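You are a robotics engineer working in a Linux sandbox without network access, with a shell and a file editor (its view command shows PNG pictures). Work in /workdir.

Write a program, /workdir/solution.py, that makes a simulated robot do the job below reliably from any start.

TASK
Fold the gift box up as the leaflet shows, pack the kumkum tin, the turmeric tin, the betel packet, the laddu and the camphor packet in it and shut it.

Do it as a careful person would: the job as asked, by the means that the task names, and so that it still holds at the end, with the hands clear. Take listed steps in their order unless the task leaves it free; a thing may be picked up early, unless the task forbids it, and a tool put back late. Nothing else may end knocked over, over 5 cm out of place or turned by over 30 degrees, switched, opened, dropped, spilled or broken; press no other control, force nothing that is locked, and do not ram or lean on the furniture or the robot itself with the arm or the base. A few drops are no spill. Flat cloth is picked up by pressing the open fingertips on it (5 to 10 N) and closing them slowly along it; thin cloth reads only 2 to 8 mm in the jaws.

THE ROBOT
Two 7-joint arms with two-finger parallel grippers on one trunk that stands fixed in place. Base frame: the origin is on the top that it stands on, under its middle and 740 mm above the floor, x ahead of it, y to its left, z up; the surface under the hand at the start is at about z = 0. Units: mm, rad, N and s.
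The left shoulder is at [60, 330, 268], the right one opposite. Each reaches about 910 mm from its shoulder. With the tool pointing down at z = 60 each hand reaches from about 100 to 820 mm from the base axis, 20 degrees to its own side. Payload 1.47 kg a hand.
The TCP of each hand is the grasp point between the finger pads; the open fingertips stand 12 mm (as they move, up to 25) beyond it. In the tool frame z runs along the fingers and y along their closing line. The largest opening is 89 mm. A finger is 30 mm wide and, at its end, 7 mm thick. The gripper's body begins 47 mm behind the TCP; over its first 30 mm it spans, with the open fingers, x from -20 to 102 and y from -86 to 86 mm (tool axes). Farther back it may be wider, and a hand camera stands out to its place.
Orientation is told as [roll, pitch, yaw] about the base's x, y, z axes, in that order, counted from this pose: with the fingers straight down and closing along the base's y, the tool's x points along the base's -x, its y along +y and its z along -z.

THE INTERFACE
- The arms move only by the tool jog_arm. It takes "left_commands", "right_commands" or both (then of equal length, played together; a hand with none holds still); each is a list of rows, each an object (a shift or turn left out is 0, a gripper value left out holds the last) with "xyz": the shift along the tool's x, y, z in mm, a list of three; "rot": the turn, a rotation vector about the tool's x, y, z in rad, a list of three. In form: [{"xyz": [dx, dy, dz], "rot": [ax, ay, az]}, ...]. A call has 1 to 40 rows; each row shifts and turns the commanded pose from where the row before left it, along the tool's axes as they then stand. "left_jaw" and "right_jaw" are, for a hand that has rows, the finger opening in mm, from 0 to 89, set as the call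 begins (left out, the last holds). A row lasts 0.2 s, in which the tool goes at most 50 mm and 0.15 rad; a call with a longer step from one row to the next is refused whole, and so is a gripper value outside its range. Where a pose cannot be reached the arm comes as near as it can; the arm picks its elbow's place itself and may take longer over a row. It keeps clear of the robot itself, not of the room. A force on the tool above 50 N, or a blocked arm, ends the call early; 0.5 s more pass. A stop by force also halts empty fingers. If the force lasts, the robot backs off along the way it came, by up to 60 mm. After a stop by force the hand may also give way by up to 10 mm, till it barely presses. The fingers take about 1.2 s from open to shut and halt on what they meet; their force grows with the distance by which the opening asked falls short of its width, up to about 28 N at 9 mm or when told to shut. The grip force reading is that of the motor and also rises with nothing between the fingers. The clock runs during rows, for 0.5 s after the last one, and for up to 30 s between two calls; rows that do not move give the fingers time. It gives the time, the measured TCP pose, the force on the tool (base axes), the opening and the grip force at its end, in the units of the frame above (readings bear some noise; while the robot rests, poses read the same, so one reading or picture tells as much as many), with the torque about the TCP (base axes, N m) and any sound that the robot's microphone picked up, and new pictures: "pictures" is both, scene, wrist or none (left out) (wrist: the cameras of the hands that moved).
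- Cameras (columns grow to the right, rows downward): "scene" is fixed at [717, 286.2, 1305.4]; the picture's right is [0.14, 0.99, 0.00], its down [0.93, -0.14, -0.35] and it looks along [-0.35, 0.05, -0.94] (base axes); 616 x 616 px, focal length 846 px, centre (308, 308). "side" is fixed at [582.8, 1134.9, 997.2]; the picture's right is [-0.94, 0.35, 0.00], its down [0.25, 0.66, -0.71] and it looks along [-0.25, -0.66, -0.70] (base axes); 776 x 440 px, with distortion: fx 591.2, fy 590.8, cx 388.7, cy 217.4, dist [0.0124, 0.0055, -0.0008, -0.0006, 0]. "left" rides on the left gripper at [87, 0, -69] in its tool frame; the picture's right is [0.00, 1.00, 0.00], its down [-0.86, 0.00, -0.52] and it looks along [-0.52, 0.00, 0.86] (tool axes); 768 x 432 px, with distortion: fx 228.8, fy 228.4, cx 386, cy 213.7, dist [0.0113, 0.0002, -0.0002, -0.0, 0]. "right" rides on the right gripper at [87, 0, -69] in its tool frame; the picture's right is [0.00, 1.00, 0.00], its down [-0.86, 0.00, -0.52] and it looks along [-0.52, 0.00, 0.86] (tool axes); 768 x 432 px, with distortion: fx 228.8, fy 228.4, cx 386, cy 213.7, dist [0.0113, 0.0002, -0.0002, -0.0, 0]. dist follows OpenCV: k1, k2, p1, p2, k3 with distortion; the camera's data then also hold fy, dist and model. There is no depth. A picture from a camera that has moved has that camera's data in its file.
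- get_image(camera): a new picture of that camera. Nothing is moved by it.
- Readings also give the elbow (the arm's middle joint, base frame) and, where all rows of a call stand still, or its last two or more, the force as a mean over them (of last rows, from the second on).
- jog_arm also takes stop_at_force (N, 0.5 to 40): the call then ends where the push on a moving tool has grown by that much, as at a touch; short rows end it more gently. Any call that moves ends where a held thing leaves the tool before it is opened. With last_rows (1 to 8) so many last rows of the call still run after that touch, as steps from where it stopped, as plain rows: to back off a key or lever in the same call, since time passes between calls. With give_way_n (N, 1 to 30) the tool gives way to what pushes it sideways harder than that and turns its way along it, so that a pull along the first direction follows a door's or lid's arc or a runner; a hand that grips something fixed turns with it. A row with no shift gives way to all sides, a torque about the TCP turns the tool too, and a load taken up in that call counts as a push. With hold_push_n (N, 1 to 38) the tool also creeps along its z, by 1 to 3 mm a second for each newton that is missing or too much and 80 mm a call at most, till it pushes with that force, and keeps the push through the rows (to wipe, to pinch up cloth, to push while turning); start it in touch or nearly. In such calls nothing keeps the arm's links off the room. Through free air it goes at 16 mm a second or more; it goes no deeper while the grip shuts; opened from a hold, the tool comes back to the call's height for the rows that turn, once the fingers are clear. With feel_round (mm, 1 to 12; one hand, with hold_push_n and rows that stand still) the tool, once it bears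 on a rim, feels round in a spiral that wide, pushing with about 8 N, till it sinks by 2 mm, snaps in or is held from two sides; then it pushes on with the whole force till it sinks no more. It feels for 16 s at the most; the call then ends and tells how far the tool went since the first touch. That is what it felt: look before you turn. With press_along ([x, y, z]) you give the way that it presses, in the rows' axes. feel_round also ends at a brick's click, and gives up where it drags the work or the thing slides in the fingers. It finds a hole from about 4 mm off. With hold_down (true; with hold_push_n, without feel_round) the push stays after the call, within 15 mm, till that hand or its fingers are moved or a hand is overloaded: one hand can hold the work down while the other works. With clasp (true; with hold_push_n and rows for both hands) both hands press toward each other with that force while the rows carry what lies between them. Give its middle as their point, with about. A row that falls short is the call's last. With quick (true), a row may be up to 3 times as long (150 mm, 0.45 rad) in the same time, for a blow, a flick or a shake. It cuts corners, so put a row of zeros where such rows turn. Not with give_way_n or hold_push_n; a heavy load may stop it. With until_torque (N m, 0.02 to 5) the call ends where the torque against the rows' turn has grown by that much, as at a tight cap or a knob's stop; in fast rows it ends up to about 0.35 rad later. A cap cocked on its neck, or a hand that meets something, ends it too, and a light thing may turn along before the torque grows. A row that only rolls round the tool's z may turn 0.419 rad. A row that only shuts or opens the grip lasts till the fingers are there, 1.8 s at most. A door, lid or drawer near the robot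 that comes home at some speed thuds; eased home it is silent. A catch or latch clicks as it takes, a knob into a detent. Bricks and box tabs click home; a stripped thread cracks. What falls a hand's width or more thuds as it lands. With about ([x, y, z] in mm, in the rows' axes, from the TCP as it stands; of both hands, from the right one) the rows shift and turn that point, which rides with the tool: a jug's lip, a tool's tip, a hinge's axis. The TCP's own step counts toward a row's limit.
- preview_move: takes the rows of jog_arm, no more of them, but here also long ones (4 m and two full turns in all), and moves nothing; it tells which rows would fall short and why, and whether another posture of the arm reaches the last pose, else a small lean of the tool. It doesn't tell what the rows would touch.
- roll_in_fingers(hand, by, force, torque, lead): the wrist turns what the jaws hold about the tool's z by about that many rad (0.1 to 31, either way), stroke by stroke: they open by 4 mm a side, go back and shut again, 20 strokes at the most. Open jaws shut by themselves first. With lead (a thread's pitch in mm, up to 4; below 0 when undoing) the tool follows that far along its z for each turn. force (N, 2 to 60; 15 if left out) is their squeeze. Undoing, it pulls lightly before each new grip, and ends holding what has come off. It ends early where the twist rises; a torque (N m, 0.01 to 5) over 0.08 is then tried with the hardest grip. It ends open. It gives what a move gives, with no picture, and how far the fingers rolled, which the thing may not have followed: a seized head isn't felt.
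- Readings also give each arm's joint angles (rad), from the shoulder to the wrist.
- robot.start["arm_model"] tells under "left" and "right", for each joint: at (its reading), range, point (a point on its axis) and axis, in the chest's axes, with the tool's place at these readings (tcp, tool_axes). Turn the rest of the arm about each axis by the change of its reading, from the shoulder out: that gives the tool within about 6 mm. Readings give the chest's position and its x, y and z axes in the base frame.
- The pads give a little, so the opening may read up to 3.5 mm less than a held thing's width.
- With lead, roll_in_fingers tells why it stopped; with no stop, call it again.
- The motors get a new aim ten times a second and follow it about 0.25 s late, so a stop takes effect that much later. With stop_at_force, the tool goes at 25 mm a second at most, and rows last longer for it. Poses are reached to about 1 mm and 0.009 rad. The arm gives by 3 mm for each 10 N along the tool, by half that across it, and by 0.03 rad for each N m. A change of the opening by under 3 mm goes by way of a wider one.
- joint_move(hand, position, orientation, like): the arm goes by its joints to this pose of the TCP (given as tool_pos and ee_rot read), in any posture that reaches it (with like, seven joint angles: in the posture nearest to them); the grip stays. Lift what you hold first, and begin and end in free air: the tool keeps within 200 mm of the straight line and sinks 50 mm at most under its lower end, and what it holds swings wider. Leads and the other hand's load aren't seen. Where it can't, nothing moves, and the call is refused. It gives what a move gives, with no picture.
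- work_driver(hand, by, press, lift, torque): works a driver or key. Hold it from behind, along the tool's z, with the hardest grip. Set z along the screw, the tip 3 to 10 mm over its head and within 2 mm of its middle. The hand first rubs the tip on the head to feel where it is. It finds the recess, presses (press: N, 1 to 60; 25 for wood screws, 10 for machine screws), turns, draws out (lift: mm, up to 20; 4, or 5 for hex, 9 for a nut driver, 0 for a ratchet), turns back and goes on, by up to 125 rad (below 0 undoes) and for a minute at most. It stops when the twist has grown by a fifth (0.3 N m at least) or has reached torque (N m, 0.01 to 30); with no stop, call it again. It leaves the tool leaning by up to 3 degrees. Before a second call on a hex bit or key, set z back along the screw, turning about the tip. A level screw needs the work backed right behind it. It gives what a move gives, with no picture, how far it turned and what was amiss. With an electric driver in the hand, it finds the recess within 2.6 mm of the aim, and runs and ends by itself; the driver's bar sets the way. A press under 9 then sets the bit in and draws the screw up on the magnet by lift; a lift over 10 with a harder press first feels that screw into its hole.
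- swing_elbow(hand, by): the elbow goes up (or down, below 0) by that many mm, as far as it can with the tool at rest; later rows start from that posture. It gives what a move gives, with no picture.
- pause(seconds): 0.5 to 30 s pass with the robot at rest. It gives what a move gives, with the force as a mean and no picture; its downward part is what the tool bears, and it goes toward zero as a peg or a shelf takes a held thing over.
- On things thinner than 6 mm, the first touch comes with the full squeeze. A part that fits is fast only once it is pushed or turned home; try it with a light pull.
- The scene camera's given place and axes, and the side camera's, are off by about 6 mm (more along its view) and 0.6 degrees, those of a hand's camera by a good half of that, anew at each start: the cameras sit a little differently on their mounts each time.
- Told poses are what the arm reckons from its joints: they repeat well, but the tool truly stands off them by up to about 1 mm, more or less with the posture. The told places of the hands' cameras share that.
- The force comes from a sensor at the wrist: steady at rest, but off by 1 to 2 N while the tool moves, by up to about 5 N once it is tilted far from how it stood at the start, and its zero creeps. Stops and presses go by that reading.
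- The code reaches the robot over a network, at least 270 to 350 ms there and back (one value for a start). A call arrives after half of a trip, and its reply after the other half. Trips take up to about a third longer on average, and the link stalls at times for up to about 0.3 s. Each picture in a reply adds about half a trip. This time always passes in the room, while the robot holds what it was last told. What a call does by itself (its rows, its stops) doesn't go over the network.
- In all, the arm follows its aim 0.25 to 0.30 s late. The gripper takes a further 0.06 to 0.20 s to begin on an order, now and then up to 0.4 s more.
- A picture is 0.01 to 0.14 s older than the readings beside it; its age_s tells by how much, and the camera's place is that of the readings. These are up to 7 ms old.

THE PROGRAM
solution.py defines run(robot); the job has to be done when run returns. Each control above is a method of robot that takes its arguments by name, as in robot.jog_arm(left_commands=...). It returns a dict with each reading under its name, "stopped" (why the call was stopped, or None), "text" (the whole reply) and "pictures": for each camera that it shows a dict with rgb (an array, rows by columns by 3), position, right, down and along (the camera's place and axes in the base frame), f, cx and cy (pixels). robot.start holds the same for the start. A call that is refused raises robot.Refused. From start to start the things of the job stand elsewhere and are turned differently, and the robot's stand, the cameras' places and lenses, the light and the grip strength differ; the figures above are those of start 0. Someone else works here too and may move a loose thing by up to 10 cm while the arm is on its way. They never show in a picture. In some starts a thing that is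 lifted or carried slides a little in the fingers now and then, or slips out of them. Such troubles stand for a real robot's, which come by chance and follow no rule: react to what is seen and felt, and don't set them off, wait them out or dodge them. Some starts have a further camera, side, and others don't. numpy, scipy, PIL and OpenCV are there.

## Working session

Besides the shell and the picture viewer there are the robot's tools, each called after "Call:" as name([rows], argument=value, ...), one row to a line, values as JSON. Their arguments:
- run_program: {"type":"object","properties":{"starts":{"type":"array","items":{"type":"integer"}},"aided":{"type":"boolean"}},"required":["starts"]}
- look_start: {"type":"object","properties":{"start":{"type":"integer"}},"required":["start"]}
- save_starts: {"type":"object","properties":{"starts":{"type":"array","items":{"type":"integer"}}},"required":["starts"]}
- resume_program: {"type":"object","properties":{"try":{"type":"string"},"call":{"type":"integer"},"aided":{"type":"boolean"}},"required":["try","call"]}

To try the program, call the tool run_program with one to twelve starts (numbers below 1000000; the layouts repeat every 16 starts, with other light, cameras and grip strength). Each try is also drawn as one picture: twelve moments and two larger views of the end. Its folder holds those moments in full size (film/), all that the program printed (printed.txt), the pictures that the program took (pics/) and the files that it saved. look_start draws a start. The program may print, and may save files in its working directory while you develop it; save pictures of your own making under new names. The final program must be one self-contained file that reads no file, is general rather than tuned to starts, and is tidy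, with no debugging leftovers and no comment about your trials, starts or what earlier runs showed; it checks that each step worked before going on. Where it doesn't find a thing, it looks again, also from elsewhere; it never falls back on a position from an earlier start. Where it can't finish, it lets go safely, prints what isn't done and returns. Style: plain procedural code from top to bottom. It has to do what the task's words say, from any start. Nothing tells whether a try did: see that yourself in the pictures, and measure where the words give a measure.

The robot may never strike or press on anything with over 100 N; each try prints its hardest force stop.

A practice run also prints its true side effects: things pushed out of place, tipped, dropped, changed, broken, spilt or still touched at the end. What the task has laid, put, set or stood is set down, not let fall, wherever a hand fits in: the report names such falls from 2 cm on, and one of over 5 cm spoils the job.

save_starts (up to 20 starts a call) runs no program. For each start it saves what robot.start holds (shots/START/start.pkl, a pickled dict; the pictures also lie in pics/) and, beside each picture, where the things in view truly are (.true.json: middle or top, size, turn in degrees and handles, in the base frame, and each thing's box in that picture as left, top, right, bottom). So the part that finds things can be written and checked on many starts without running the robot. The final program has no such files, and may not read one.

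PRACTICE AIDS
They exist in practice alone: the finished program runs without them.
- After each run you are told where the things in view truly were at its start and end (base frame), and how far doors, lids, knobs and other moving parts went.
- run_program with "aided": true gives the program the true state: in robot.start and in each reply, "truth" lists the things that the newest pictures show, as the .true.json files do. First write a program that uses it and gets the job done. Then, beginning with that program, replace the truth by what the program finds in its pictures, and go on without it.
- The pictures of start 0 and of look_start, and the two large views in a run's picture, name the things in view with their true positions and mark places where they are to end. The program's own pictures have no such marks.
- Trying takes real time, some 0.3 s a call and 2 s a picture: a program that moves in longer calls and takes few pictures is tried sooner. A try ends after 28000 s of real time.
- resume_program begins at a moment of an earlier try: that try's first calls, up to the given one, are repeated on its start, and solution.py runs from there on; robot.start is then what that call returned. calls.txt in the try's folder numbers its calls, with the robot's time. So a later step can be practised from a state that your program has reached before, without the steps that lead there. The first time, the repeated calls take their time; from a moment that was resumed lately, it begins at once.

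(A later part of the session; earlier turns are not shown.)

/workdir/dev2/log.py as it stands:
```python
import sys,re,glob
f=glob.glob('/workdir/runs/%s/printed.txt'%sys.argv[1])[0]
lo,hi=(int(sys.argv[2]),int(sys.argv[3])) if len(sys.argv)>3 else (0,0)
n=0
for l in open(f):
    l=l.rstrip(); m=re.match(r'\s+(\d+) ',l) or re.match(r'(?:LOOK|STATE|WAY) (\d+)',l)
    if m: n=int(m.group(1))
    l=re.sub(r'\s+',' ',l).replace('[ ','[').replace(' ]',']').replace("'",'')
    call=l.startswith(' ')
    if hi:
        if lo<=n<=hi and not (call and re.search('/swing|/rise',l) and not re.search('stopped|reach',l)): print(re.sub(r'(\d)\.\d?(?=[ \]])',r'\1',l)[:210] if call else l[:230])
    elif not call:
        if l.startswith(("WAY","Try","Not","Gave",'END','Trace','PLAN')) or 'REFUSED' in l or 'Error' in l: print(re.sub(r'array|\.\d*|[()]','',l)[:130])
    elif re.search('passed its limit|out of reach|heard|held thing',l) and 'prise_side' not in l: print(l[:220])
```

Call:
run_program(starts=[2,4,11,0,13,15], aided=true)

```text
start 2: the program crashed; ended at 1348 s after 677 calls; force stops 1, the hardest at 50 N; side effects: none; picture: runs/099_start2/film.png
truly, at the start (base frame, mm): gift box middle [147.0, -74.0, 2.0], turned -82.0 degrees; kumkum tin middle [243.0, 262.0, 19.0], turned 7.0 degrees; gift box inside top [149.0, -74.0, 3.0], turned -82.0 degrees; turmeric tin middle [319.0, 294.0, 19.0], turned 11.0 degrees; betel packet middle [195.0, 411.0, 19.0], turned 19.0 degrees; laddu middle [258.0, 351.0, 24.0], turned 15.0 degrees; camphor packet middle [277.0, 440.0, 19.0], turned 23.0 degrees; gift box leaflet middle [545.0, 6.0, 133.0], turned -89.0 degrees; gift box lid flap middle [399.0, -40.0, 2.0], turned to 0.0 degrees (shut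 90.0, open 0.0); gift box left lid wing middle [308.0, 64.0, 2.0], turned to 0.0 degrees (shut 90.0, open 0.0); gift box lid middle [320.0, -51.0, 2.0], turned to -0.0 degrees (shut 90.0, open 0.0); gift box left back ear middle [219.0, 64.0, 2.0], turned to 0.0 degrees (shut 90.0, open 0.0); gift box back wall middle [236.0, -62.0, 2.0], turned to -0.0 degrees (shut 90.0, open 0.0); gift box right lid wing middle [338.0, -165.0, 2.0], turned to 0.0 degrees (shut 90.0, open 0.0); gift box left side middle [131.0, 52.0, 2.0], turned to 0.0 degrees (shut 90.0, open 0.0); gift box right back ear middle [253.0, -188.0, 2.0], turned to 0.0 degrees (shut 90.0, open 0.0)
truly, at the end (base frame, mm): gift box middle [282.0, -54.0, 2.0], turned -3.0 degrees; kumkum tin middle [230.0, -20.0, 13.0], turned 5.0 degrees; gift box inside top [282.0, -53.0, 3.0], turned -3.0 degrees; turmeric tin middle [339.0, -30.0, 13.0], turned 8.0 degrees; camphor packet middle [316.0, -86.0, 13.0], turned -3.0 degrees; gift box wall top middle [279.0, -115.0, 53.0], turned to 83.3 degrees (shut 90.0, open 0.0); gift box lid middle [283.0, -48.0, 50.0], turned to 93.6 degrees (shut 90.0, open 0.0); gift box inner wall middle [279.0, -112.0, 28.0], turned to 95.9 degrees (shut 90.0, open 0.0); gift box lid flap middle [279.0, -108.0, 26.0], turned to 86.3 degrees (shut 90.0, open 0.0); gift box front wall middle [279.0, -119.0, 27.0], turned to 89.5 degrees (shut 90.0, open 0.0); gift box right front ear middle [351.0, -119.0, 27.0], turned to 89.6 degrees (shut 90.0, open 0.0); gift box left front ear middle [207.0, -111.0, 27.0], turned to 89.6 degrees (shut 90.0, open 0.0); gift box back wall middle [286.0, 10.0, 27.0], turned to 88.9 degrees (shut 90.0, open 0.0); gift box right lid wing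 middle [379.0, -56.0, 31.0], turned to 91.5 degrees (shut 90.0, open 0.0); gift box left lid wing middle [186.0, -45.0, 31.0], turned to 91.3 degrees (shut 90.0, open 0.0); gift box right side middle [384.0, -60.0, 27.0], turned to 89.6 degrees (shut 90.0, open 0.0)
truly, parts that move: gift box lid flap turns from 90 (shut) to 0 (open) degrees: 0 at the start, -1.4 to 115.6 on the way, 86.3 at the end; gift box left lid wing turns from 90 (shut) to 0 (open) degrees: 0 at the start, 0 to 161.5 on the way, 91.3 at the end; gift box lid turns from 90 (shut) to 0 (open) degrees: -0 at the start, -1.6 to 93.6 on the way, 93.6 at the end; gift box left back ear turns from 90 (shut) to 0 (open) degrees: 0 at the start, -26.9 to 150.1 on the way, 89.5 at the end; gift box back wall turns from 90 (shut) to 0 (open) degrees: -0 at the start, -1.8 to 90.5 on the way, 88.9 at the end; gift box right lid wing turns from 90 (shut) to 0 (open) degrees: 0 at the start, 0 to 160.9 on the way, 91.5 at the end; gift box left side turns from 90 (shut) to 0 (open) degrees: 0 at the start, 0 to 148.2 on the way, 89.6 at the end; gift box right back ear turns from 90 (shut) to 0 (open) degrees: 0 at the start, -25.5 to 150.1 on the way, 89.5 at the end
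s/shut_lid tip [   0.4 -106.9   79.8] F [-1.6 -0.1  0. ] w 0.0 g 22.7 
  665 1331s r do_steps/shut_lid tip [ -0.2 -65.7  56.2] F [-2.5 -2.1  0.2] w 0.0 g 22.0 
  666 1333s l do_steps/shut_lid tip [ 0.8 29.6 67.2] F [-0.5  3.3  5.3] w 0.0 g 22.0 
  667 1335s r do_steps/shut_lid tip [  -0.4 -144.9  139.5] F [-1.5  0.2 -0.4] w 0.0 g 22.9 
  668 1338s l do_steps/shut_lid tip [ 0.5 27.  55.3] F [-0.8  0.5  4.3] w 0.0 g 21.5 
  669 1339s l do_steps/shut_lid tip [  0.1  28.7 114. ] F [-0.3 -0.3  0.2] w 0.0 g 22.4 
LOOK 672 ['s', 'l', 'r'] [282.4 -54.   -3.2] err [ 0.4  0.  -0.2] share 0.94 hits 361 cpu 1.2 fr=88/90 to=72/83 in=107/96 ba=88/89 li=89/94 fl=90/86 s+=93/90 w+=93/92 e++=86/90 e+-=90/90 s-=93/90 w-=93/91 e-+=86/90 e--=90/90
STATE 672 1339s
  673 1344s r travel/swing tip [  37.9 -339.4  305.9] F [-1.4  0.3 -0.3] w 0.0 g 22.7 
  674 1345s l travel/rise tip [ -0.7  30.2 118.6] F [-0.5 -0.3 -0.2] w 0.0 g 22.5 
  675 1346s l travel/swing tip [  0.3 -29.9 117.9] F [-0.5 -0.5  0.2] w 0.0 g 23.2 
LOOK 677 ['s', 'l'] [281.9 -54.3  -3.4] err [-0.1 -0.3 -0.4] share 0.96 hits 256 cpu 0.4 fr=88/90 to=72/83 in=107/96 ba=90/89 li=88/94 fl=90/86 s+=93/90 w+=93/92 e++=85/90 e+-=90/90 s-=90/90 w-=93/91 e-+=85/90 e--=90/90
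END gifts [-54.  31.  13.] [56. 27. 13.] [-35. -23.  13.] [ 2. 25. 18.] [ 36. -30.  13.]
END 677 1346s
Traceback (most recent call last):
  File "solution.py", line 2007, in run
    try: (main if "main" in globals() else _run)(Spy(robot))
         ~~~~~~~~~~~~~~~~~~~~~~~~~~~~~~~~~~~~~~~^^^^^^^^^^^^
  File "solution.py", line 1924, in run
    do_steps()
    ~~~~~~~~^^
  File "solution.py", line 1906, in do_steps
    action(prepare(ways, later))
           ~~~~~~~^^^^^^^^^^^^^
  File "solution.py", line 1994, in prepare
    print("WAY", DEV.n, sys._getframe(1).f_locals.get("action", prepare).__name__, "room %.0f" % way_leeway(c, job.spot[None])[0], {k: v if isinstance(v, str) else int(v) for k, v in vars(c).items() if k not in ("keys", "rests", "lifts", "prop", "name", "detour")})
                                                                                                                                                                    ~~~^^^
TypeError: int() argument must be a string, a bytes-like object or a real number, not 'tuple'

start 4: the program ran to its end; ended at 14 s after 4 calls; force stops 0; side effects: none; picture: runs/099_start4/film.png
truly, at the start (base frame, mm): gift box middle [232.0, 244.0, 2.0], turned 166.0 degrees; kumkum tin middle [236.0, 559.0, 19.0], turned 68.0 degrees; gift box inside top [232.0, 243.0, 3.0], turned 166.0 degrees; turmeric tin middle [245.0, 641.0, 19.0], turned 72.0 degrees; betel packet middle [82.0, 588.0, 19.0], turned 80.0 degrees; laddu middle [166.0, 615.0, 24.0], turned 76.0 degrees; camphor packet middle [96.0, 674.0, 19.0], turned 84.0 degrees; gift box leaflet middle [516.0, 175.0, 133.0], turned -98.0 degrees; gift box left back ear middle [334.0, 128.0, 2.0], turned to 0.0 degrees (shut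 90.0, open 0.0); gift box left lid wing middle [303.0, 45.0, 2.0], turned to 0.0 degrees (shut 90.0, open 0.0); gift box left side middle [356.0, 214.0, 2.0], turned to 0.0 degrees (shut 90.0, open 0.0); purple felt board middle [166.0, 615.0, 5.0], turned 78.0 degrees; gift box left front ear middle [377.0, 302.0, 2.0], turned to -0.0 degrees (shut 90.0, open 0.0); gift box back wall middle [211.0, 157.0, 2.0], turned to -0.0 degrees (shut 90.0, open 0.0); gift box lid middle [191.0, 75.0, 2.0], turned to -0.0 degrees (shut 90.0, open 0.0); gift box lid flap middle [172.0, -3.0, 2.0], turned to 0.0 degrees (shut 90.0, open 0.0)
truly, at the end (base frame, mm): gift box middle [232.0, 244.0, 2.0], turned 166.0 degrees; kumkum tin middle [236.0, 559.0, 19.0], turned 68.0 degrees; gift box inside top [232.0, 243.0, 3.0], turned 166.0 degrees; turmeric tin middle [245.0, 641.0, 19.0], turned 72.0 degrees; betel packet middle [82.0, 588.0, 19.0], turned 80.0 degrees; laddu middle [166.0, 615.0, 24.0], turned 76.0 degrees; camphor packet middle [96.0, 674.0, 19.0], turned 84.0 degrees; gift box leaflet middle [516.0, 175.0, 133.0], turned -98.0 degrees; gift box left back ear middle [334.0, 128.0, 2.0], turned to 0.0 degrees (shut 90.0, open 0.0); gift box left lid wing middle [303.0, 45.0, 2.0], turned to 0.0 degrees (shut 90.0, open 0.0); gift box left side middle [356.0, 214.0, 2.0], turned to 0.0 degrees (shut 90.0, open 0.0); gift box left front ear middle [377.0, 302.0, 2.0], turned to -0.0 degrees (shut 90.0, open 0.0); gift box back wall middle [211.0, 157.0, 2.0], turned to -0.0 degrees (shut 90.0, open 0.0); gift box lid middle [191.0, 75.0, 2.0], turned to -0.0 degrees (shut 90.0, open 0.0); gift box lid flap middle [172.0, -3.0, 2.0], turned to 0.0 degrees (shut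 90.0, open 0.0); gift box front wall middle [253.0, 332.0, 2.0], turned to -0.0 degrees (shut 90.0, open 0.0)
truly, parts that move: gift box left back ear turns from 90 (shut) to 0 (open) degrees: 0 at the start, 0 to 0 on the way, 0 at the end; gift box left lid wing turns from 90 (shut) to 0 (open) degrees: 0 at the start, 0 to 0 on the way, 0 at the end; gift box left side turns from 90 (shut) to 0 (open) degrees: 0 at the start, 0 to 0 on the way, 0 at the end; gift box left front ear turns from 90 (shut) to 0 (open) degrees: -0 at the start, -0 to -0 on the way, -0 at the end; gift box back wall turns from 90 (shut) to 0 (open) degrees: -0 at the start, -0 to -0 on the way, -0 at the end; gift box lid turns from 90 (shut) to 0 (open) degrees: -0 at the start, -0 to -0 on the way, -0 at the end; gift box lid flap turns from 90 (shut) to 0 (open) degrees: 0 at the start, 0 to 0 on the way, 0 at the end; gift box inner wall turns from 90 (shut) to 0 (open) degrees: -0 at the start, -0 to -0 on the way, -0 at the end
LOOK 0 ['s', 'l', 'r'] [232.4 243.  166.3] err [-0.7  0.9  0.3] share 0.96 hits 214 cpu 2.8 
  1 6s l survey/rise tip [ 68.  730.2 341.5] F [ 0.3 -0.2  0.1] w 88.8 g 0.1 
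  2 8s l survey/swing tip [392.  498.6 329.5] F [0.1 0.  0. ] w 88.8 g 0.0 
3 REFUSED joint_move it found no way there; nothing moved
  4 14s l survey/swing tip [365.  162.2 318.8] F [0.1 0.  0.1] w 88.8 g 0.0  left hand out of reach, approached as far as the arm can: row 22 (row 22: the arm would meet the other arm; sh
Gave up, as the left hand stopped short: out of reach. Not done: fold the box, pack the kumkum tin, pack the turmeric tin, pack the betel packet, pack the laddu, pack the camphor packet, shut the lid.
END gifts [  72. -307.   19.] [  83. -388.   19.] [ 229. -297.   19.] [ 154. -344.   24.] [ 236. -384.   19.]
END 4 14s

start 11: the program crashed; ended at 1364 s after 714 calls; force stops 0; side effects: none; picture: runs/099_start11/film.png
truly, at the start (base frame, mm): gift box middle [126.0, 121.0, 2.0], turned 127.0 degrees; kumkum tin middle [435.0, -188.0, 19.0], turned 19.0 degrees; gift box inside top [125.0, 120.0, 3.0], turned 127.0 degrees; turmeric tin middle [503.0, -142.0, 19.0], turned 23.0 degrees; betel packet middle [357.0, -53.0, 19.0], turned 31.0 degrees; laddu middle [431.0, -99.0, 24.0], turned 27.0 degrees; camphor packet middle [431.0, -8.0, 19.0], turned 35.0 degrees; gift box left front ear middle [274.0, 73.0, 2.0], turned to -0.0 degrees (shut 90.0, open 0.0); purple felt board middle [431.0, -99.0, 5.0], turned 29.0 degrees; gift box inner wall middle [244.0, 209.0, 2.0], turned to -0.0 degrees (shut 90.0, open 0.0); gift box wall top middle [221.0, 192.0, 2.0], turned to -0.0 degrees (shut 90.0, open 0.0); gift box front wall middle [198.0, 175.0, 2.0], turned to -0.0 degrees (shut 90.0, open 0.0); gift box left side middle [202.0, 19.0, 2.0], turned to 0.0 degrees (shut 90.0, open 0.0); gift box left back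 ear middle [130.0, -34.0, 2.0], turned to 0.0 degrees (shut 90.0, open 0.0)
truly, at the end (base frame, mm): gift box middle [263.0, 101.0, 2.0], turned -43.0 degrees; kumkum tin middle [241.0, 156.0, 13.0], turned 169.0 degrees; gift box inside top [264.0, 103.0, 3.0], turned -43.0 degrees; turmeric tin middle [320.0, 76.0, 13.0], turned -167.0 degrees; betel packet middle [220.0, 104.0, 13.0], turned -42.0 degrees; laddu middle [284.0, 118.0, 18.0], turned 176.0 degrees; camphor packet middle [271.0, 53.0, 13.0], turned -43.0 degrees; gift box wall top middle [222.0, 56.0, 53.0], turned to 75.7 degrees (shut 90.0, open 0.0); gift box lid middle [267.0, 105.0, 49.0], turned to 93.7 degrees (shut 90.0, open 0.0); gift box inner wall middle [224.0, 59.0, 29.0], turned to 103.2 degrees (shut 90.0, open 0.0); gift box lid flap middle [227.0, 62.0, 25.0], turned to 86.4 degrees (shut 90.0, open 0.0); gift box front wall middle [220.0, 54.0, 27.0], turned to 89.6 degrees (shut 90.0, open 0.0); gift box left front ear middle [169.0, 105.0, 27.0], turned to 89.6 degrees (shut 90.0, open 0.0); gift box back wall middle [307.0, 149.0, 27.0], turned to 89.3 degrees (shut 90.0, open 0.0); gift box right lid wing middle [337.0, 38.0, 31.0], turned to 90.5 degrees (shut 90.0, open 0.0); gift box left lid wing middle [195.0, 169.0, 31.0], turned to 92.7 degrees (shut 90.0, open 0.0)
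truly, parts that move: gift box left front ear turns from 90 (shut) to 0 (open) degrees: -0 at the start, -17.4 to 149.4 on the way, 89.6 at the end; gift box inner wall turns from 90 (shut) to 0 (open) degrees: -0 at the start, -0 to 120.1 on the way, 103.2 at the end; gift box wall top turns from 90 (shut) to 0 (open) degrees: -0 at the start, -0 to 86.5 on the way, 75.7 at the end; gift box front wall turns from 90 (shut) to 0 (open) degrees: -0 at the start, -0 to 91.3 on the way, 89.6 at the end; gift box left side turns from 90 (shut) to 0 (open) degrees: 0 at the start, 0 to 144.5 on the way, 89.6 at the end; gift box left back ear turns from 90 (shut) to 0 (open) degrees: 0 at the start, -17.6 to 151.6 on the way, 89.6 at the end; gift box right front ear turns from 90 (shut) to 0 (open) degrees: -0 at the start, -22.2 to 148.3 on the way, 89.6 at the end; gift box back wall turns from 90 (shut) to 0 (open) degrees: -0 at the start, -1.6 to 90.5 on the way, 89.3 at the end
701 1345s l do_steps/shut_lid tip [ 0.9 30.  67.9] F [-0.5  2.5  4.7] w 0.0 g 22.0 
  702 1347s r do_steps/shut_lid tip [  -0.1 -145.3  140.6] F [ 0.7  0.3 -0.9] w 0.0 g 22.8 
  703 1349s l do_steps/shut_lid tip [ 0.5 27.  54. ] F [-0.9 -2.2  2.2] w 0.0 g 21.7 
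  704 1351s l do_steps/shut_lid tip [ -0.3  28.  113.9] F [-1.1 -1.2 -0.1] w 0.0 g 20.6 
LOOK 707 ['s', 'l', 'r'] [264.9  99.8 -42.6] err [2.2 0.4 0.4] share 0.91 hits 366 cpu 1.1 fr=89/90 to=72/76 in=107/103 ba=90/89 li=90/94 fl=90/86 s+=96/90 w+=93/90 e++=87/90 e+-=88 s-=90/90 w-=93/93 e-+=86/90 e--=90/90
STATE 707 1351s
  708 1356s r travel/swing tip [  -3.  -143.7  330.1] F [ 0.6 -0.1 -1.1] w 0.0 g 22.9 
  709 1358s r travel/swing tip [ 324.3 -181.2  329.6] F [ 0.7  0.1 -1.5] w 0.0 g 22.5 
  710 1360s r travel/swing tip [ 389.8 -465.7  329.7] F [ 0.6 -0.2 -1.5] w 0.0 g 22.6 
  711 1361s r travel/swing tip [ 389.9 -465.9  305.6] F [ 0.3  0.1 -1.2] w 0.0 g 22.5 
  712 1363s l travel/swing tip [  0.3 -30.  114.9] F [-0.7 -1.5 -0.2] w 0.0 g 20.4 
LOOK 714 ['s', 'l'] [264.3 100.1 -42.6] err [1.6 0.3 0.4] share 0.95 hits 209 cpu 0.3 fr=89/90 to=72/76 in=107/103 ba=90/89 li=90/94 fl=90/86 s+=90 w+=93/90 e++=86/90 e+-=90 s-=91 w-=93/93 e-+=86/90 e--=90/90
END gifts [-54.  25.  13.] [59. 21. 13.] [-33. -27.  13.] [ 4. 27. 18.] [ 39. -30.  13.]
END 714 1363s
Traceback (most recent call last):
  File "solution.py", line 2007, in run
    try: (main if "main" in globals() else _run)(Spy(robot))
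         ~~~~~~~~~~~~~~~~~~~~~~~~~~~~~~~~~~~~~~~^^^^^^^^^^^^
  File "solution.py", line 1924, in run
    do_steps()
    ~~~~~~~~^^
  File "solution.py", line 1906, in do_steps
    action(prepare(ways, later))
           ~~~~~~~^^^^^^^^^^^^^
  File "solution.py", line 1994, in prepare
    print("WAY", DEV.n, sys._getframe(1).f_locals.get("action", prepare).__name__, "room %.0f" % way_leeway(c, job.spot[None])[0], {k: v if isinstance(v, str) else int(v) for k, v in vars(c).items() if k not in ("keys", "rests", "lifts", "prop", "name", "detour")})
                                                                                                                                                                    ~~~^^^
TypeError: int() argument must be a string, a bytes-like object or a real number, not 'tuple'

start 0: the program crashed; ended at 1452 s after 750 calls; force stops 0; side effects: none; picture: runs/099_start0/film.png
truly, at the start (base frame, mm): gift box middle [175.0, 240.0, 2.0], turned -132.0 degrees; kumkum tin middle [404.0, 382.0, 19.0], turned -67.0 degrees; gift box inside top [177.0, 239.0, 3.0], turned -132.0 degrees; turmeric tin middle [456.0, 318.0, 19.0], turned -63.0 degrees; betel packet middle [533.0, 470.0, 19.0], turned -55.0 degrees; laddu middle [493.0, 392.0, 24.0], turned -59.0 degrees; camphor packet middle [584.0, 399.0, 19.0], turned -51.0 degrees; gift box leaflet middle [451.0, -33.0, 133.0], turned -132.0 degrees; gift box lid flap middle [365.0, 71.0, 2.0], turned to 0.0 degrees (shut 90.0, open 0.0); gift box lid middle [305.0, 124.0, 2.0], turned to -0.0 degrees (shut 90.0, open 0.0); gift box left lid wing middle [385.0, 209.0, 2.0], turned to 0.0 degrees (shut 90.0, open 0.0); gift box right lid wing middle [230.0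, 36.0, 2.0], turned to 0.0 degrees (shut 90.0, open 0.0); gift box back wall middle [242.0, 180.0, 2.0], turned to -0.0 degrees (shut 90.0, open 0.0); purple felt board middle [493.0, 392.0, 5.0], turned -57.0 degrees; gift box left back ear middle [327.0, 275.0, 2.0], turned to 0.0 degrees (shut 90.0, open 0.0); gift box left side middle [260.0, 335.0, 2.0], turned to 0.0 degrees (shut 90.0, open 0.0)
truly, at the end (base frame, mm): gift box middle [293.0, 141.0, 2.0], turned 1.0 degrees; kumkum tin middle [237.0, 164.0, 13.0], turned 166.0 degrees; gift box inside top [293.0, 142.0, 3.0], turned 1.0 degrees; turmeric tin middle [345.0, 167.0, 13.0], turned -112.0 degrees; betel packet middle [255.0, 118.0, 13.0], turned -179.0 degrees; laddu middle [291.0, 166.0, 18.0], turned -112.0 degrees; camphor packet middle [329.0, 116.0, 13.0], turned -179.0 degrees; gift box wall top middle [294.0, 80.0, 53.0], turned to 84.0 degrees (shut 90.0, open 0.0); gift box lid middle [293.0, 148.0, 51.0], turned to 93.6 degrees (shut 90.0, open 0.0); gift box lid flap middle [293.0, 88.0, 29.0], turned to 86.1 degrees (shut 90.0, open 0.0); gift box inner wall middle [294.0, 84.0, 28.0], turned to 95.1 degrees (shut 90.0, open 0.0); gift box front wall middle [294.0, 76.0, 27.0], turned to 89.5 degrees (shut 90.0, open 0.0); gift box right front ear middle [366.0, 81.0, 27.0], turned to 89.6 degrees (shut 90.0, open 0.0); gift box left front ear middle [221.0, 79.0, 27.0], turned to 89.6 degrees (shut 90.0, open 0.0); gift box back wall middle [292.0, 206.0, 27.0], turned to 87.6 degrees (shut 90.0, open 0.0); gift box right lid wing middle [389.0, 146.0, 32.0], turned to 93.2 degrees (shut 90.0, open 0.0)
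truly, parts that move: gift box lid flap turns from 90 (shut) to 0 (open) degrees: 0 at the start, -1.5 to 115.9 on the way, 86.1 at the end; gift box lid turns from 90 (shut) to 0 (open) degrees: -0 at the start, -1.8 to 93.9 on the way, 93.6 at the end; gift box left lid wing turns from 90 (shut) to 0 (open) degrees: 0 at the start, 0 to 160.4 on the way, 91.1 at the end; gift box right lid wing turns from 90 (shut) to 0 (open) degrees: 0 at the start, 0 to 163.9 on the way, 93.2 at the end; gift box back wall turns from 90 (shut) to 0 (open) degrees: -0 at the start, -1.5 to 90.5 on the way, 87.6 at the end; gift box left back ear turns from 90 (shut) to 0 (open) degrees: 0 at the start, -22.5 to 150.8 on the way, 89.4 at the end; gift box left side turns from 90 (shut) to 0 (open) degrees: 0 at the start, 0 to 146.5 on the way, 89.6 at the end; gift box front wall turns from 90 (shut) to 0 (open) degrees: -0 at the start, -0.2 to 91 on the way, 89.5 at the end
431s r do_steps/shut_lid tip [   0.4 -106.9   80.3] F [0.6 0.2 0.7] w 0.0 g 20.1 
  738 1435s r do_steps/shut_lid tip [ -0.5 -65.1  56.3] F [-0.6 -1.9  1. ] w 0.0 g 22.6 
  739 1437s l do_steps/shut_lid tip [ 0.3 29.6 67.5] F [-1.4  4.   4.4] w 0.0 g 22.0 
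  740 1439s r do_steps/shut_lid tip [  -0.5 -145.2  140. ] F [0.4 0.1 1. ] w 0.0 g 19.7 
  741 1441s l do_steps/shut_lid tip [ 0.  26.8 54.5] F [-0.8 -0.1  3. ] w 0.0 g 21.7 
  742 1443s l do_steps/shut_lid tip [ -0.4  28.3 114.3] F [-0.8 -0.5 -0.6] w 0.0 g 22.8 
LOOK 745 ['s', 'l', 'r'] [293.1 140.3   0.7] err [ 0.1 -0.7 -0.3] share 0.92 hits 387 cpu 1.1 fr=89/90 to=72/84 in=107/95 ba=87/88 li=92/94 fl=90/86 s+=94 w+=93/93 e++=86/89 e+-=90/90 s-=90/90 w-=93/91 e-+=86/89 e--=90/90
STATE 745 1443s
  746 1447s r travel/swing tip [  -1.1 -143.   220.1] F [0.6 0.1 0.8] w 0.0 g 20.4 
  747 1449s r travel/swing tip [  48.6 -306.6  305.6] F [ 0.4 -0.   0.5] w 0.0 g 20.0 
  748 1451s l travel/swing tip [  0.  -29.6 115.2] F [-0.5 -0.3 -0.5] w 0.0 g 22.6 
LOOK 750 ['s', 'l'] [292.3 140.3   0.7] err [-0.7 -0.7 -0.3] share 0.94 hits 204 cpu 0.3 fr=90/90 to=72/84 in=107/95 ba=87/88 li=92/94 fl=90/86 s+=87 w+=93/93 e++=85/89 e+-=90/90 s-=88 w-=93/91 e-+=85/89 e--=90/90
END gifts [-56.  24.  13.] [52. 25. 13.] [-38. -22.  13.] [-2. 25. 18.] [ 36. -26.  13.]
END 750 1451s
Traceback (most recent call last):
  File "solution.py", line 2007, in run
    try: (main if "main" in globals() else _run)(Spy(robot))
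         ~~~~~~~~~~~~~~~~~~~~~~~~~~~~~~~~~~~~~~~^^^^^^^^^^^^
  File "solution.py", line 1924, in run
    do_steps()
    ~~~~~~~~^^
  File "solution.py", line 1906, in do_steps
    action(prepare(ways, later))
           ~~~~~~~^^^^^^^^^^^^^
  File "solution.py", line 1994, in prepare
    print("WAY", DEV.n, sys._getframe(1).f_locals.get("action", prepare).__name__, "room %.0f" % way_leeway(c, job.spot[None])[0], {k: v if isinstance(v, str) else int(v) for k, v in vars(c).items() if k not in ("keys", "rests", "lifts", "prop", "name", "detour")})
                                                                                                                                                                    ~~~^^^
TypeError: int() argument must be a string, a bytes-like object or a real number, not 'tuple'

start 13: the program crashed; ended at 1230 s after 644 calls; force stops 0; side effects: none; picture: runs/099_start13/film.png
truly, at the start (base frame, mm): gift box middle [300.0, 264.0, 2.0], turned 80.0 degrees; kumkum tin middle [592.0, 456.0, 19.0], turned 83.0 degrees; gift box inside top [298.0, 265.0, 3.0], turned 80.0 degrees; turmeric tin middle [579.0, 537.0, 19.0], turned 87.0 degrees; betel packet middle [436.0, 444.0, 19.0], turned 95.0 degrees; laddu middle [510.0, 491.0, 24.0], turned 91.0 degrees; camphor packet middle [427.0, 531.0, 19.0], turned 99.0 degrees; gift box leaflet middle [485.0, 29.0, 133.0], turned -129.0 degrees; gift box left front ear middle [366.0, 123.0, 2.0], turned to -0.0 degrees (shut 90.0, open 0.0); purple felt board middle [510.0, 491.0, 5.0], turned 93.0 degrees; gift box right front ear middle [411.0, 374.0, 2.0], turned to -0.0 degrees (shut 90.0, open 0.0); gift box right side middle [322.0, 390.0, 2.0], turned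 to 0.0 degrees (shut 90.0, open 0.0); gift box left side middle [277.0, 139.0, 2.0], turned to 0.0 degrees (shut 90.0, open 0.0); gift box right back ear middle [234.0, 405.0, 2.0], turned to 0.0 degrees (shut 90.0, open 0.0); gift box wall top middle [416.0, 243.0, 2.0], turned to -0.0 degrees (shut 90.0, open 0.0); gift box inner wall middle [444.0, 238.0, 2.0], turned to -0.0 degrees (shut 90.0, open 0.0)
truly, at the end (base frame, mm): gift box middle [322.0, 224.0, 2.0], turned 1.0 degrees; kumkum tin middle [262.0, 246.0, 13.0], turned 14.0 degrees; gift box inside top [322.0, 226.0, 3.0], turned 1.0 degrees; turmeric tin middle [371.0, 249.0, 13.0], turned 32.0 degrees; betel packet middle [282.0, 198.0, 13.0], turned 0.0 degrees; laddu middle [317.0, 248.0, 18.0], turned 29.0 degrees; camphor packet middle [354.0, 198.0, 13.0], turned 0.0 degrees; gift box wall top middle [323.0, 163.0, 53.0], turned to 85.5 degrees (shut 90.0, open 0.0); gift box lid middle [322.0, 229.0, 50.0], turned to 92.3 degrees (shut 90.0, open 0.0); gift box inner wall middle [322.0, 167.0, 28.0], turned to 93.7 degrees (shut 90.0, open 0.0); gift box lid flap middle [322.0, 170.0, 27.0], turned to 87.8 degrees (shut 90.0, open 0.0); gift box front wall middle [323.0, 160.0, 27.0], turned to 89.4 degrees (shut 90.0, open 0.0); gift box left front ear middle [250.0, 162.0, 27.0], turned to 89.6 degrees (shut 90.0, open 0.0); gift box right front ear middle [395.0, 164.0, 27.0], turned to 89.6 degrees (shut 90.0, open 0.0); gift box back wall middle [321.0, 288.0, 27.0], turned to 89.9 degrees (shut 90.0, open 0.0); gift box left lid wing middle [225.0, 226.0, 31.0], turned to 89.8 degrees (shut 90.0, open 0.0)
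truly, parts that move: gift box left front ear turns from 90 (shut) to 0 (open) degrees: -0 at the start, -29.6 to 147.6 on the way, 89.6 at the end; gift box right front ear turns from 90 (shut) to 0 (open) degrees: -0 at the start, -30.4 to 148.4 on the way, 89.6 at the end; gift box right side turns from 90 (shut) to 0 (open) degrees: 0 at the start, 0 to 149.7 on the way, 89.1 at the end; gift box left side turns from 90 (shut) to 0 (open) degrees: 0 at the start, 0 to 149.5 on the way, 89.5 at the end; gift box right back ear turns from 90 (shut) to 0 (open) degrees: 0 at the start, -45.4 to 150.2 on the way, 89.6 at the end; gift box wall top turns from 90 (shut) to 0 (open) degrees: -0 at the start, -0 to 97.8 on the way, 85.5 at the end; gift box inner wall turns from 90 (shut) to 0 (open) degrees: -0 at the start, -0 to 106.7 on the way, 93.7 at the end; gift box back wall turns from 90 (shut) to 0 (open) degrees: -0 at the start, -1.7 to 90.5 on the way, 89.9 at the end
631 1210s r do_steps/shut_lid tip [  0.1 -65.1  57. ] F [-0.2 -1.7 -0.2] w 0.0 g 21.8 
  632 1212s l do_steps/shut_lid tip [ 0.8 29.9 67.4] F [0.9 3.1 3.9] w 0.0 g 21.6 
  633 1214s r do_steps/shut_lid tip [   0.1 -144.9  140. ] F [-1.1  0.4  0.1] w 0.0 g 22.6 
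  634 1217s l do_steps/shut_lid tip [ 0.5 26.7 54.8] F [0.1 0.4 2.8] w 0.0 g 22.2 
  635 1218s l do_steps/shut_lid tip [  0.8  28.8 114.6] F [ 0.7 -0.4 -0.4] w 0.0 g 21.8 
LOOK 638 ['s', 'l', 'r'] [319.4 223.6   0.4] err [-2.6 -0.4 -0.6] share 0.92 hits 293 cpu 1.2 fr=89/89 to=72/86 in=107/94 ba=91/90 li=89/92 fl=90/88 s+=91 w+=93/92 e++=85/90 e+-=90/90 s-=95/90 w-=93/90 e-+=86/90 e--=89/90
STATE 638 1218s
  639 1223s r travel/swing tip [  -0.6 -142.7  328.9] F [-1.7  0.6 -0.1] w 0.0 g 22.7 
  640 1225s r travel/swing tip [  24.7 -388.1  329.4] F [-1.3  0.6  0.1] w 0.0 g 22.4 
  641 1227s r travel/swing tip [  23.6 -388.6  305.7] F [-0.9  0.5  0. ] w 0.0 g 23.0 
  642 1229s l travel/swing tip [  0.2 -30.3 114.2] F [ 0.2 -0.  -1. ] w 0.0 g 21.6 
LOOK 644 ['s', 'l'] [319.3 221.9   0.2] err [-2.7 -2.1 -0.8] share 0.93 hits 164 cpu 0.3 fr=92/89 to=72/86 in=107/94 ba=88/90 li=88/92 fl=90/88 s+=91 w+=93 e++=84/90 e+-=90/90 s-=88 w-=93/90 e-+=84/90 e--=90/90
END gifts [-60.  23.  13.] [49. 24. 13.] [-40. -25.  13.] [-5. 24. 18.] [ 32. -27.  13.]
END 644 1229s
Traceback (most recent call last):
  File "solution.py", line 2007, in run
    try: (main if "main" in globals() else _run)(Spy(robot))
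         ~~~~~~~~~~~~~~~~~~~~~~~~~~~~~~~~~~~~~~~^^^^^^^^^^^^
  File "solution.py", line 1924, in run
    do_steps()
    ~~~~~~~~^^
  File "solution.py", line 1906, in do_steps
    action(prepare(ways, later))
           ~~~~~~~^^^^^^^^^^^^^
  File "solution.py", line 1994, in prepare
    print("WAY", DEV.n, sys._getframe(1).f_locals.get("action", prepare).__name__, "room %.0f" % way_leeway(c, job.spot[None])[0], {k: v if isinstance(v, str) else int(v) for k, v in vars(c).items() if k not in ("keys", "rests", "lifts", "prop", "name", "detour")})
                                                                                                                                                                    ~~~^^^
TypeError: int() argument must be a string, a bytes-like object or a real number, not 'tuple'

start 15: the program crashed; ended at 2198 s after 1171 calls; force stops 0; side effects: none; picture: runs/099_start15/film.png
truly, at the start (base frame, mm): gift box middle [257.0, -212.0, 2.0], turned 112.0 degrees; kumkum tin middle [233.0, -478.0, 19.0], turned -113.0 degrees; gift box inside top [255.0, -213.0, 3.0], turned 112.0 degrees; turmeric tin middle [222.0, -560.0, 19.0], turned -109.0 degrees; betel packet middle [385.0, -509.0, 19.0], turned -101.0 degrees; laddu middle [302.0, -535.0, 24.0], turned -105.0 degrees; camphor packet middle [370.0, -595.0, 19.0], turned -97.0 degrees; gift box inner wall middle [393.0, -156.0, 2.0], turned to -0.0 degrees (shut 90.0, open 0.0); gift box right front ear middle [291.0, -60.0, 2.0], turned to -0.0 degrees (shut 90.0, open 0.0); gift box wall top middle [366.0, -167.0, 2.0], turned to -0.0 degrees (shut 90.0, open 0.0); gift box front wall middle [340.0, -178.0, 2.0], turned to -0.0 degrees (shut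 90.0, open 0.0); gift box right side middle [208.0, -94.0, 2.0], turned to 0.0 degrees (shut 90.0, open 0.0); gift box left front ear middle [388.0, -295.0, 2.0], turned to -0.0 degrees (shut 90.0, open 0.0); gift box right back ear middle [126.0, -129.0, 2.0], turned to 0.0 degrees (shut 90.0, open 0.0); gift box left side middle [305.0, -330.0, 2.0], turned to 0.0 degrees (shut 90.0, open 0.0); gift box back wall middle [174.0, -246.0, 2.0], turned to -0.0 degrees (shut 90.0, open 0.0)
truly, at the end (base frame, mm): gift box middle [337.0, -144.0, 2.0], turned -12.0 degrees; kumkum tin middle [288.0, -103.0, 13.0], turned -2.0 degrees; gift box inside top [337.0, -142.0, 3.0], turned -12.0 degrees; turmeric tin middle [396.0, -129.0, 13.0], turned 7.0 degrees; betel packet middle [295.0, -164.0, 13.0], turned -12.0 degrees; laddu middle [342.0, -117.0, 18.0], turned -8.0 degrees; camphor packet middle [364.0, -175.0, 13.0], turned -12.0 degrees; gift box wall top middle [324.0, -203.0, 53.0], turned to 75.3 degrees (shut 90.0, open 0.0); gift box lid middle [339.0, -137.0, 53.0], turned to 92.0 degrees (shut 90.0, open 0.0); gift box lid flap middle [326.0, -195.0, 32.0], turned to 87.7 degrees (shut 90.0, open 0.0); gift box inner wall middle [325.0, -200.0, 29.0], turned to 103.6 degrees (shut 90.0, open 0.0); gift box front wall middle [324.0, -207.0, 27.0], turned to 89.6 degrees (shut 90.0, open 0.0); gift box left front ear middle [254.0, -188.0, 27.0], turned to 89.6 degrees (shut 90.0, open 0.0); gift box right front ear middle [395.0, -218.0, 27.0], turned to 89.6 degrees (shut 90.0, open 0.0); gift box left lid wing middle [244.0, -120.0, 34.0], turned to 92.4 degrees (shut 90.0, open 0.0); gift box back wall middle [350.0, -80.0, 27.0], turned to 87.5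 degrees (shut 90.0, open 0.0)
truly, parts that move: gift box inner wall turns from 90 (shut) to 0 (open) degrees: -0 at the start, -0 to 119.6 on the way, 103.6 at the end; gift box right front ear turns from 90 (shut) to 0 (open) degrees: -0 at the start, -23.8 to 149.1 on the way, 89.6 at the end; gift box wall top turns from 90 (shut) to 0 (open) degrees: -0 at the start, -0 to 86.5 on the way, 75.3 at the end; gift box front wall turns from 90 (shut) to 0 (open) degrees: -0 at the start, -0 to 91.6 on the way, 89.6 at the end; gift box right side turns from 90 (shut) to 0 (open) degrees: 0 at the start, 0 to 147.2 on the way, 89.7 at the end; gift box left front ear turns from 90 (shut) to 0 (open) degrees: -0 at the start, -21.9 to 147.7 on the way, 89.6 at the end; gift box right back ear turns from 90 (shut) to 0 (open) degrees: 0 at the start, -24 to 151.4 on the way, 89.4 at the end; gift box left side turns from 90 (shut) to 0 (open) degrees: 0 at the start, 0 to 146.4 on the way, 88.8 at the end
tip [   0.3 -107.9   79.4] F [ 0.  -0.5 -0.2] w 0.0 g 22.4 
  1159 2182s r do_steps/shut_lid tip [  0.3 -65.   56.6] F [ 1.1 -2.3 -0.1] w 0.0 g 22.0 
  1160 2184s l do_steps/shut_lid tip [ 0.3 30.4 67.5] F [-1.6  2.6  4.6] w 0.0 g 22.3 
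  1161 2185s r do_steps/shut_lid tip [  -0.  -145.6  139.1] F [ 0.3  0.1 -0.1] w 0.0 g 22.9 
  1162 2188s l do_steps/shut_lid tip [ 0.1 26.9 54.7] F [-0.4 -0.3  2.8] w 0.0 g 21.6 
  1163 2189s l do_steps/shut_lid tip [ -0.1  28.7 114.7] F [-0.1 -0.4 -0.5] w 0.0 g 23.1 
LOOK 1166 ['s', 'l', 'r'] [ 335.7 -142.3  347.9] err [-1.6  1.4 -0.1] share 0.86 hits 330 cpu 1.0 fr=92/90 to=72/75 in=107/104 ba=88/88 li=88/92 fl=90/88 s+=90/90 w+=93/92 e++=84/89 e+-=90/90 s-=93/89 w-=93/92 e-+=86/89 e--=90/90
STATE 1166 2189s
  1167 2194s r travel/swing tip [   7.5 -318.2  305.2] F [ 0.3 -0.1 -0.1] w 0.0 g 23.1 
  1168 2195s l travel/rise tip [ -3.1  29.3 120.5] F [-0.4 -0.3 -0.3] w 0.0 g 22.8 
  1169 2197s l travel/swing tip [ -0.2 -30.  120.1] F [-0.3 -0.6 -0.2] w 0.0 g 22.6 
LOOK 1171 ['s', 'l'] [ 334.2 -144.7  347.9] err [-2.6 -1.3 -0.1] share 0.93 hits 187 cpu 0.3 fr=93/90 to=72/75 in=107/104 ba=85/88 li=88/92 fl=90/88 s+=88 w+=93 e++=85/89 e+-=89/90 s-=88 w-=93/92 e-+=85/89 e--=89/90
END gifts [-56.  30.  13.] [55. 27. 13.] [-37. -28.  13.] [-1. 27. 18.] [ 33. -25.  13.]
END 1171 2197s
Traceback (most recent call last):
  File "solution.py", line 2007, in run
    try: (main if "main" in globals() else _run)(Spy(robot))
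         ~~~~~~~~~~~~~~~~~~~~~~~~~~~~~~~~~~~~~~~^^^^^^^^^^^^
  File "solution.py", line 1924, in run
    do_steps()
    ~~~~~~~~^^
  File "solution.py", line 1906, in do_steps
    action(prepare(ways, later))
           ~~~~~~~^^^^^^^^^^^^^
  File "solution.py", line 1994, in prepare
    print("WAY", DEV.n, sys._getframe(1).f_locals.get("action", prepare).__name__, "room %.0f" % way_leeway(c, job.spot[None])[0], {k: v if isinstance(v, str) else int(v) for k, v in vars(c).items() if k not in ("keys", "rests", "lifts", "prop", "name", "detour")})
                                                                                                                                                                    ~~~^^^
TypeError: int() argument must be a string, a bytes-like object or a real number, not 'tuple'
```

```bash
cd /workdir; sed -i 's/{k: v if isinstance(v, str) else int(v) for/{k: v if isinstance(v, (str, tuple)) else int(v) for/' dev2/hook.py; for s in 2 11 0 13 15; do echo "== $s"; python3 dev2/log.py 099_start$s | grep -v "^PLAN" | cut -c1-170 | grep -v "click" | awk '/^WAY/{printf "%s:%s:%s ", $2,$3,$5; next} {print "\n" $0}'; done
```

```text
== 2

Trying again, as the right hand stopped short: stopped in row 16 right hand: the force on the tool passed its limit at 50 N the re
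60:lift_side:9 113:lift_side:27 129:crease_side:24 162:lift_side:46 210:lift_side:42 224:crease_side:27 
Trying again, as the box cannot be made out
258:fold_ear:81 271:fold_ear:61 294:fold_ear:70 306:fold_ear:54 318:tip_forward:46 343:fold_front:23 403:tip_back:39 416:fold_wing:19 463:fold_wing:26 499:fold_flap:26 528:pack_gift:62 550:pack_gift:104 573:pack_gift:53 595:pack_gift:87 619:pack_gift:87 653:shut_lid:32 
END gifts [-54 31 13] [56 27 13] [-35 -23 13] [2 25 18] [36 -30 13]

END 677 1346s

Traceback most recent call last:

TypeError: int argument must be a string, a bytes-like object or a real number, not tuple
== 11
21:lift_side:10 69:lift_side:20 109:crease_side:30 
 120 241s l do_steps/crease_side tip [-64.6 -0.4 20.2] F [-2.1 0.2 12.1] w 12.7 g 4.6 left hand out of reach, approached as far as the arm can: row 6 (row 6: the arm woul

 121 244s l do_steps/crease_side tip [-87.7 -0.2 38.6] F [-0.1 0.3 -0.2] w 11.3 g 0.7 left hand out of reach, approached as far as the arm can: row 6 (row 6: the arm cant

Trying again, as the left hand stopped short: out of reach
132:crease_side:12 167:lift_side:17 219:lift_side:21 234:crease_side:23 253:fold_ear:25 265:fold_ear:43 277:fold_ear:36 300:fold_ear:16 323:tip_forward:23 346:fold_front:38 410:tip_back:29 438:fold_wing:22 488:fold_wing:23 530:fold_flap:23 562:pack_gift:24 582:pack_gift:23 602:pack_gift:25 623:pack_gift:26 
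 634 1213s r pack_gift/take_gently tip [-82. 283.9 12.6] F [-0.2 0.3 -1.] w 35.3 g 3.8 stopped in row 3 (right hand): the held thing left the tool;
648:pack_gift:26 685:shut_lid:32 
END gifts [-54 25 13] [59 21 13] [-33 -27 13] [4 27 18] [39 -30 13]

END 714 1363s

Traceback most recent call last:

TypeError: int argument must be a string, a bytes-like object or a real number, not tuple
== 0
21:lift_side:4 86:lift_side:-1 
 94 172s r do_steps/lift_side tip [-132.8 24.2 15.5] F [0.7 -0.8 4.6] w 3.2 g 7.6 right hand out of reach, approached as far as the arm can: row 5 (row 5: the arm would m
112:crease_side:36 140:lift_side:22 
 179 330s l lift_side/gather_side tip [132.8 0.8 5.4] F [-0.4 0.1 -0.2] w 0.0 g 17.9 stopped in row 4 (left hand): the held thing left the tool;

 223 414s l lift_side/gather_side tip [134.3 1.3 6.2] F [-0.7 0.6 -0.2] w 0.0 g 20.2 stopped in row 4 (left hand): the held thing left the tool;
276:lift_side:35 291:crease_side:17 310:fold_ear:82 322:fold_ear:22 347:fold_ear:75 372:fold_ear:42 395:tip_forward:12 419:fold_front:20 
 448 853s r fold_front/squeeze_front tip [-60. -56.1 17.4] F [0.7 0.8 -0.8] w 27.2 g 2.6 stopped in row 4 (right hand): the held thing left the tool;
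484:tip_back:39 497:fold_wing:26 544:fold_wing:12 591:fold_flap:40 617:pack_gift:18 638:pack_gift:77 659:pack_gift:66 680:pack_gift:60 705:pack_gift:65 726:shut_lid:33 
END gifts [-56 24 13] [52 25 13] [-38 -22 13] [-2 25 18] [36 -26 13]

END 750 1451s

Traceback most recent call last:

TypeError: int argument must be a string, a bytes-like object or a real number, not tuple
== 13
10:lift_side:34 65:lift_side:40 114:lift_side:45 135:crease_side:54 155:lift_side:18 169:crease_side:24 188:fold_ear:34 200:fold_ear:39 226:fold_ear:33 252:fold_ear:40 275:tip_forward:25 298:fold_front:11 
 326 627s l fold_front/squeeze_front tip [60.3 -56.5 23.] F [-0.4 2. 2.] w 26.0 g 1.4 stopped in row 3 (left hand): the held thing left the tool;
363:tip_back:36 376:fold_wing:27 425:fold_wing:21 462:fold_flap:36 492:pack_gift:58 512:pack_gift:53 532:pack_gift:38 552:pack_gift:69 
 563 1079s l pack_gift/take_gently tip [247.1 161.8 14.6] F [0.3 -0.5 -0.8] w 44.0 g 1.6 stopped in row 3 (left hand): the held thing left the tool;

 564 1081s l pack_gift/take_gently tip [245.9 161.3 12.5] F [0.9 0.4 0.] w 36.0 g 1.8 stopped in row 2 (left hand): the held thing left the tool;
579:pack_gift:51 617:shut_lid:39 
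END gifts [-60 23 13] [49 24 13] [-40 -25 13] [-5 24 18] [32 -27 13]

END 644 1229s

Traceback most recent call last:

TypeError: int argument must be a string, a bytes-like object or a real number, not tuple
== 15
18:lift_side:33 
 56 115s r lift_side/gather_side tip [131.7 0.5 3.6] F [0.4 0. 0.] w 0.0 g 21.1 stopped in row 3 (right hand): the held thing left the tool;

 100 195s r lift_side/gather_side tip [133.5 1.4 4.6] F [-0.1 0.3 -0.1] w 0.0 g 22.5 stopped in row 4 (right hand): the held thing left the tool;

 144 275s r lift_side/gather_side tip [132.9 1. 5.2] F [0.3 0.3 0.8] w 0.0 g 22.9 stopped in row 4 (right hand): the held thing left the tool;

Trying again, as a side would not come off the table
159:lift_side:47 
 199 376s r do_steps/lift_side tip [120.1 -24.7 40.] F [-0.2 0.2 0.2] w 0.0 g 11.3 stopped in row 9 (right hand): the held thing left the tool;
207:lift_side:39 221:crease_side:27 241:lift_side:18 
 278 525s r lift_side/gather_side tip [-133.1 0.7 4.6] F [-0.2 0.4 0.7] w 0.0 g 22.8 stopped in row 3 (right hand): the held thing left the tool;

 321 607s r lift_side/gather_side tip [-133. 0.8 5.5] F [-0.3 0.1 0.4] w 0.0 g 22.7 stopped in row 4 (right hand): the held thing left the tool;

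 365 688s r lift_side/gather_side tip [-132.4 1.1 4.6] F [-0.4 -0. 0.7] w 0.0 g 19.7 stopped in row 3 (right hand): the held thing left the tool;

Trying again, as a side would not come off the table
380:lift_side:18 
 417 782s r lift_side/gather_side tip [-133.5 -24.2 5.2] F [-0.7 -0. 0.5] w 0.0 g 14.6 stopped in row 4 (right hand): the held thing left the tool;

 461 864s r lift_side/gather_side tip [-133. -23.3 4.3] F [-0.3 0.2 0.3] w 0.0 g 14.8 stopped in row 3 (right hand): the held thing left the tool;

 505 949s r lift_side/gather_side tip [-133.5 -24.7 6.3] F [-0.1 0. 0.7] w 0.0 g 17.0 stopped in row 4 (right hand): the held thing left the tool;

Trying again, as a side would not come off the table
520:lift_side:12 
 559 1044s r lift_side/gather_side tip [-134.9 -24.3 6.4] F [-0.4 0.3 0.5] w 0.0 g 22.7 stopped in row 4 (right hand): the held thing left the tool;

 603 1125s r lift_side/gather_side tip [-132.9 -22.7 5.4] F [-0.7 0.5 0.7] w 0.0 g 23.0 stopped in row 4 (right hand): the held thing left the tool;

 647 1206s r lift_side/gather_side tip [-133.7 -24.3 4.7] F [-0.8 0.3 1.1] w 0.0 g 21.7 stopped in row 3 (right hand): the held thing left the tool;

Trying again, as a side would not come off the table
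670:lift_side:53 722:crease_side:51 741:fold_ear:91 753:fold_ear:81 780:fold_ear:71 793:fold_ear:59 817:tip_forward:39 831:fold_front:29 
 857 1608s l fold_front/squeeze_front tip [-61. -55.2 13.1] F [0.6 0.8 0.2] w 27.3 g 1.7 stopped in row 5 (left hand): the held thing left the tool;
889:tip_back:35 902:fold_wing:24 949:fold_wing:28 988:fold_flap:29 1022:pack_gift:79 1043:pack_gift:85 1065:pack_gift:33 1086:pack_gift:85 
 1099 2064s r pack_gift/take_gently tip [198. -341.1 13.5] F [0.2 -0.1 0.2] w 35.9 g 2.5 stopped in row 3 (right hand): the held thing left the tool;

 1100 2065s r pack_gift/take_gently tip [197.6 -341.3 12.9] F [0.3 -0.4 0.2] w 35.9 g 2.8 stopped in row 2 (right hand): the held thing left the tool;
1115:pack_gift:62 1147:shut_lid:32 
END gifts [-56 30 13] [55 27 13] [-37 -28 13] [-1 27 18] [33 -25 13]

END 1171 2197s

Traceback most recent call last:

TypeError: int argument must be a string, a bytes-like object or a real number, not tuple
```

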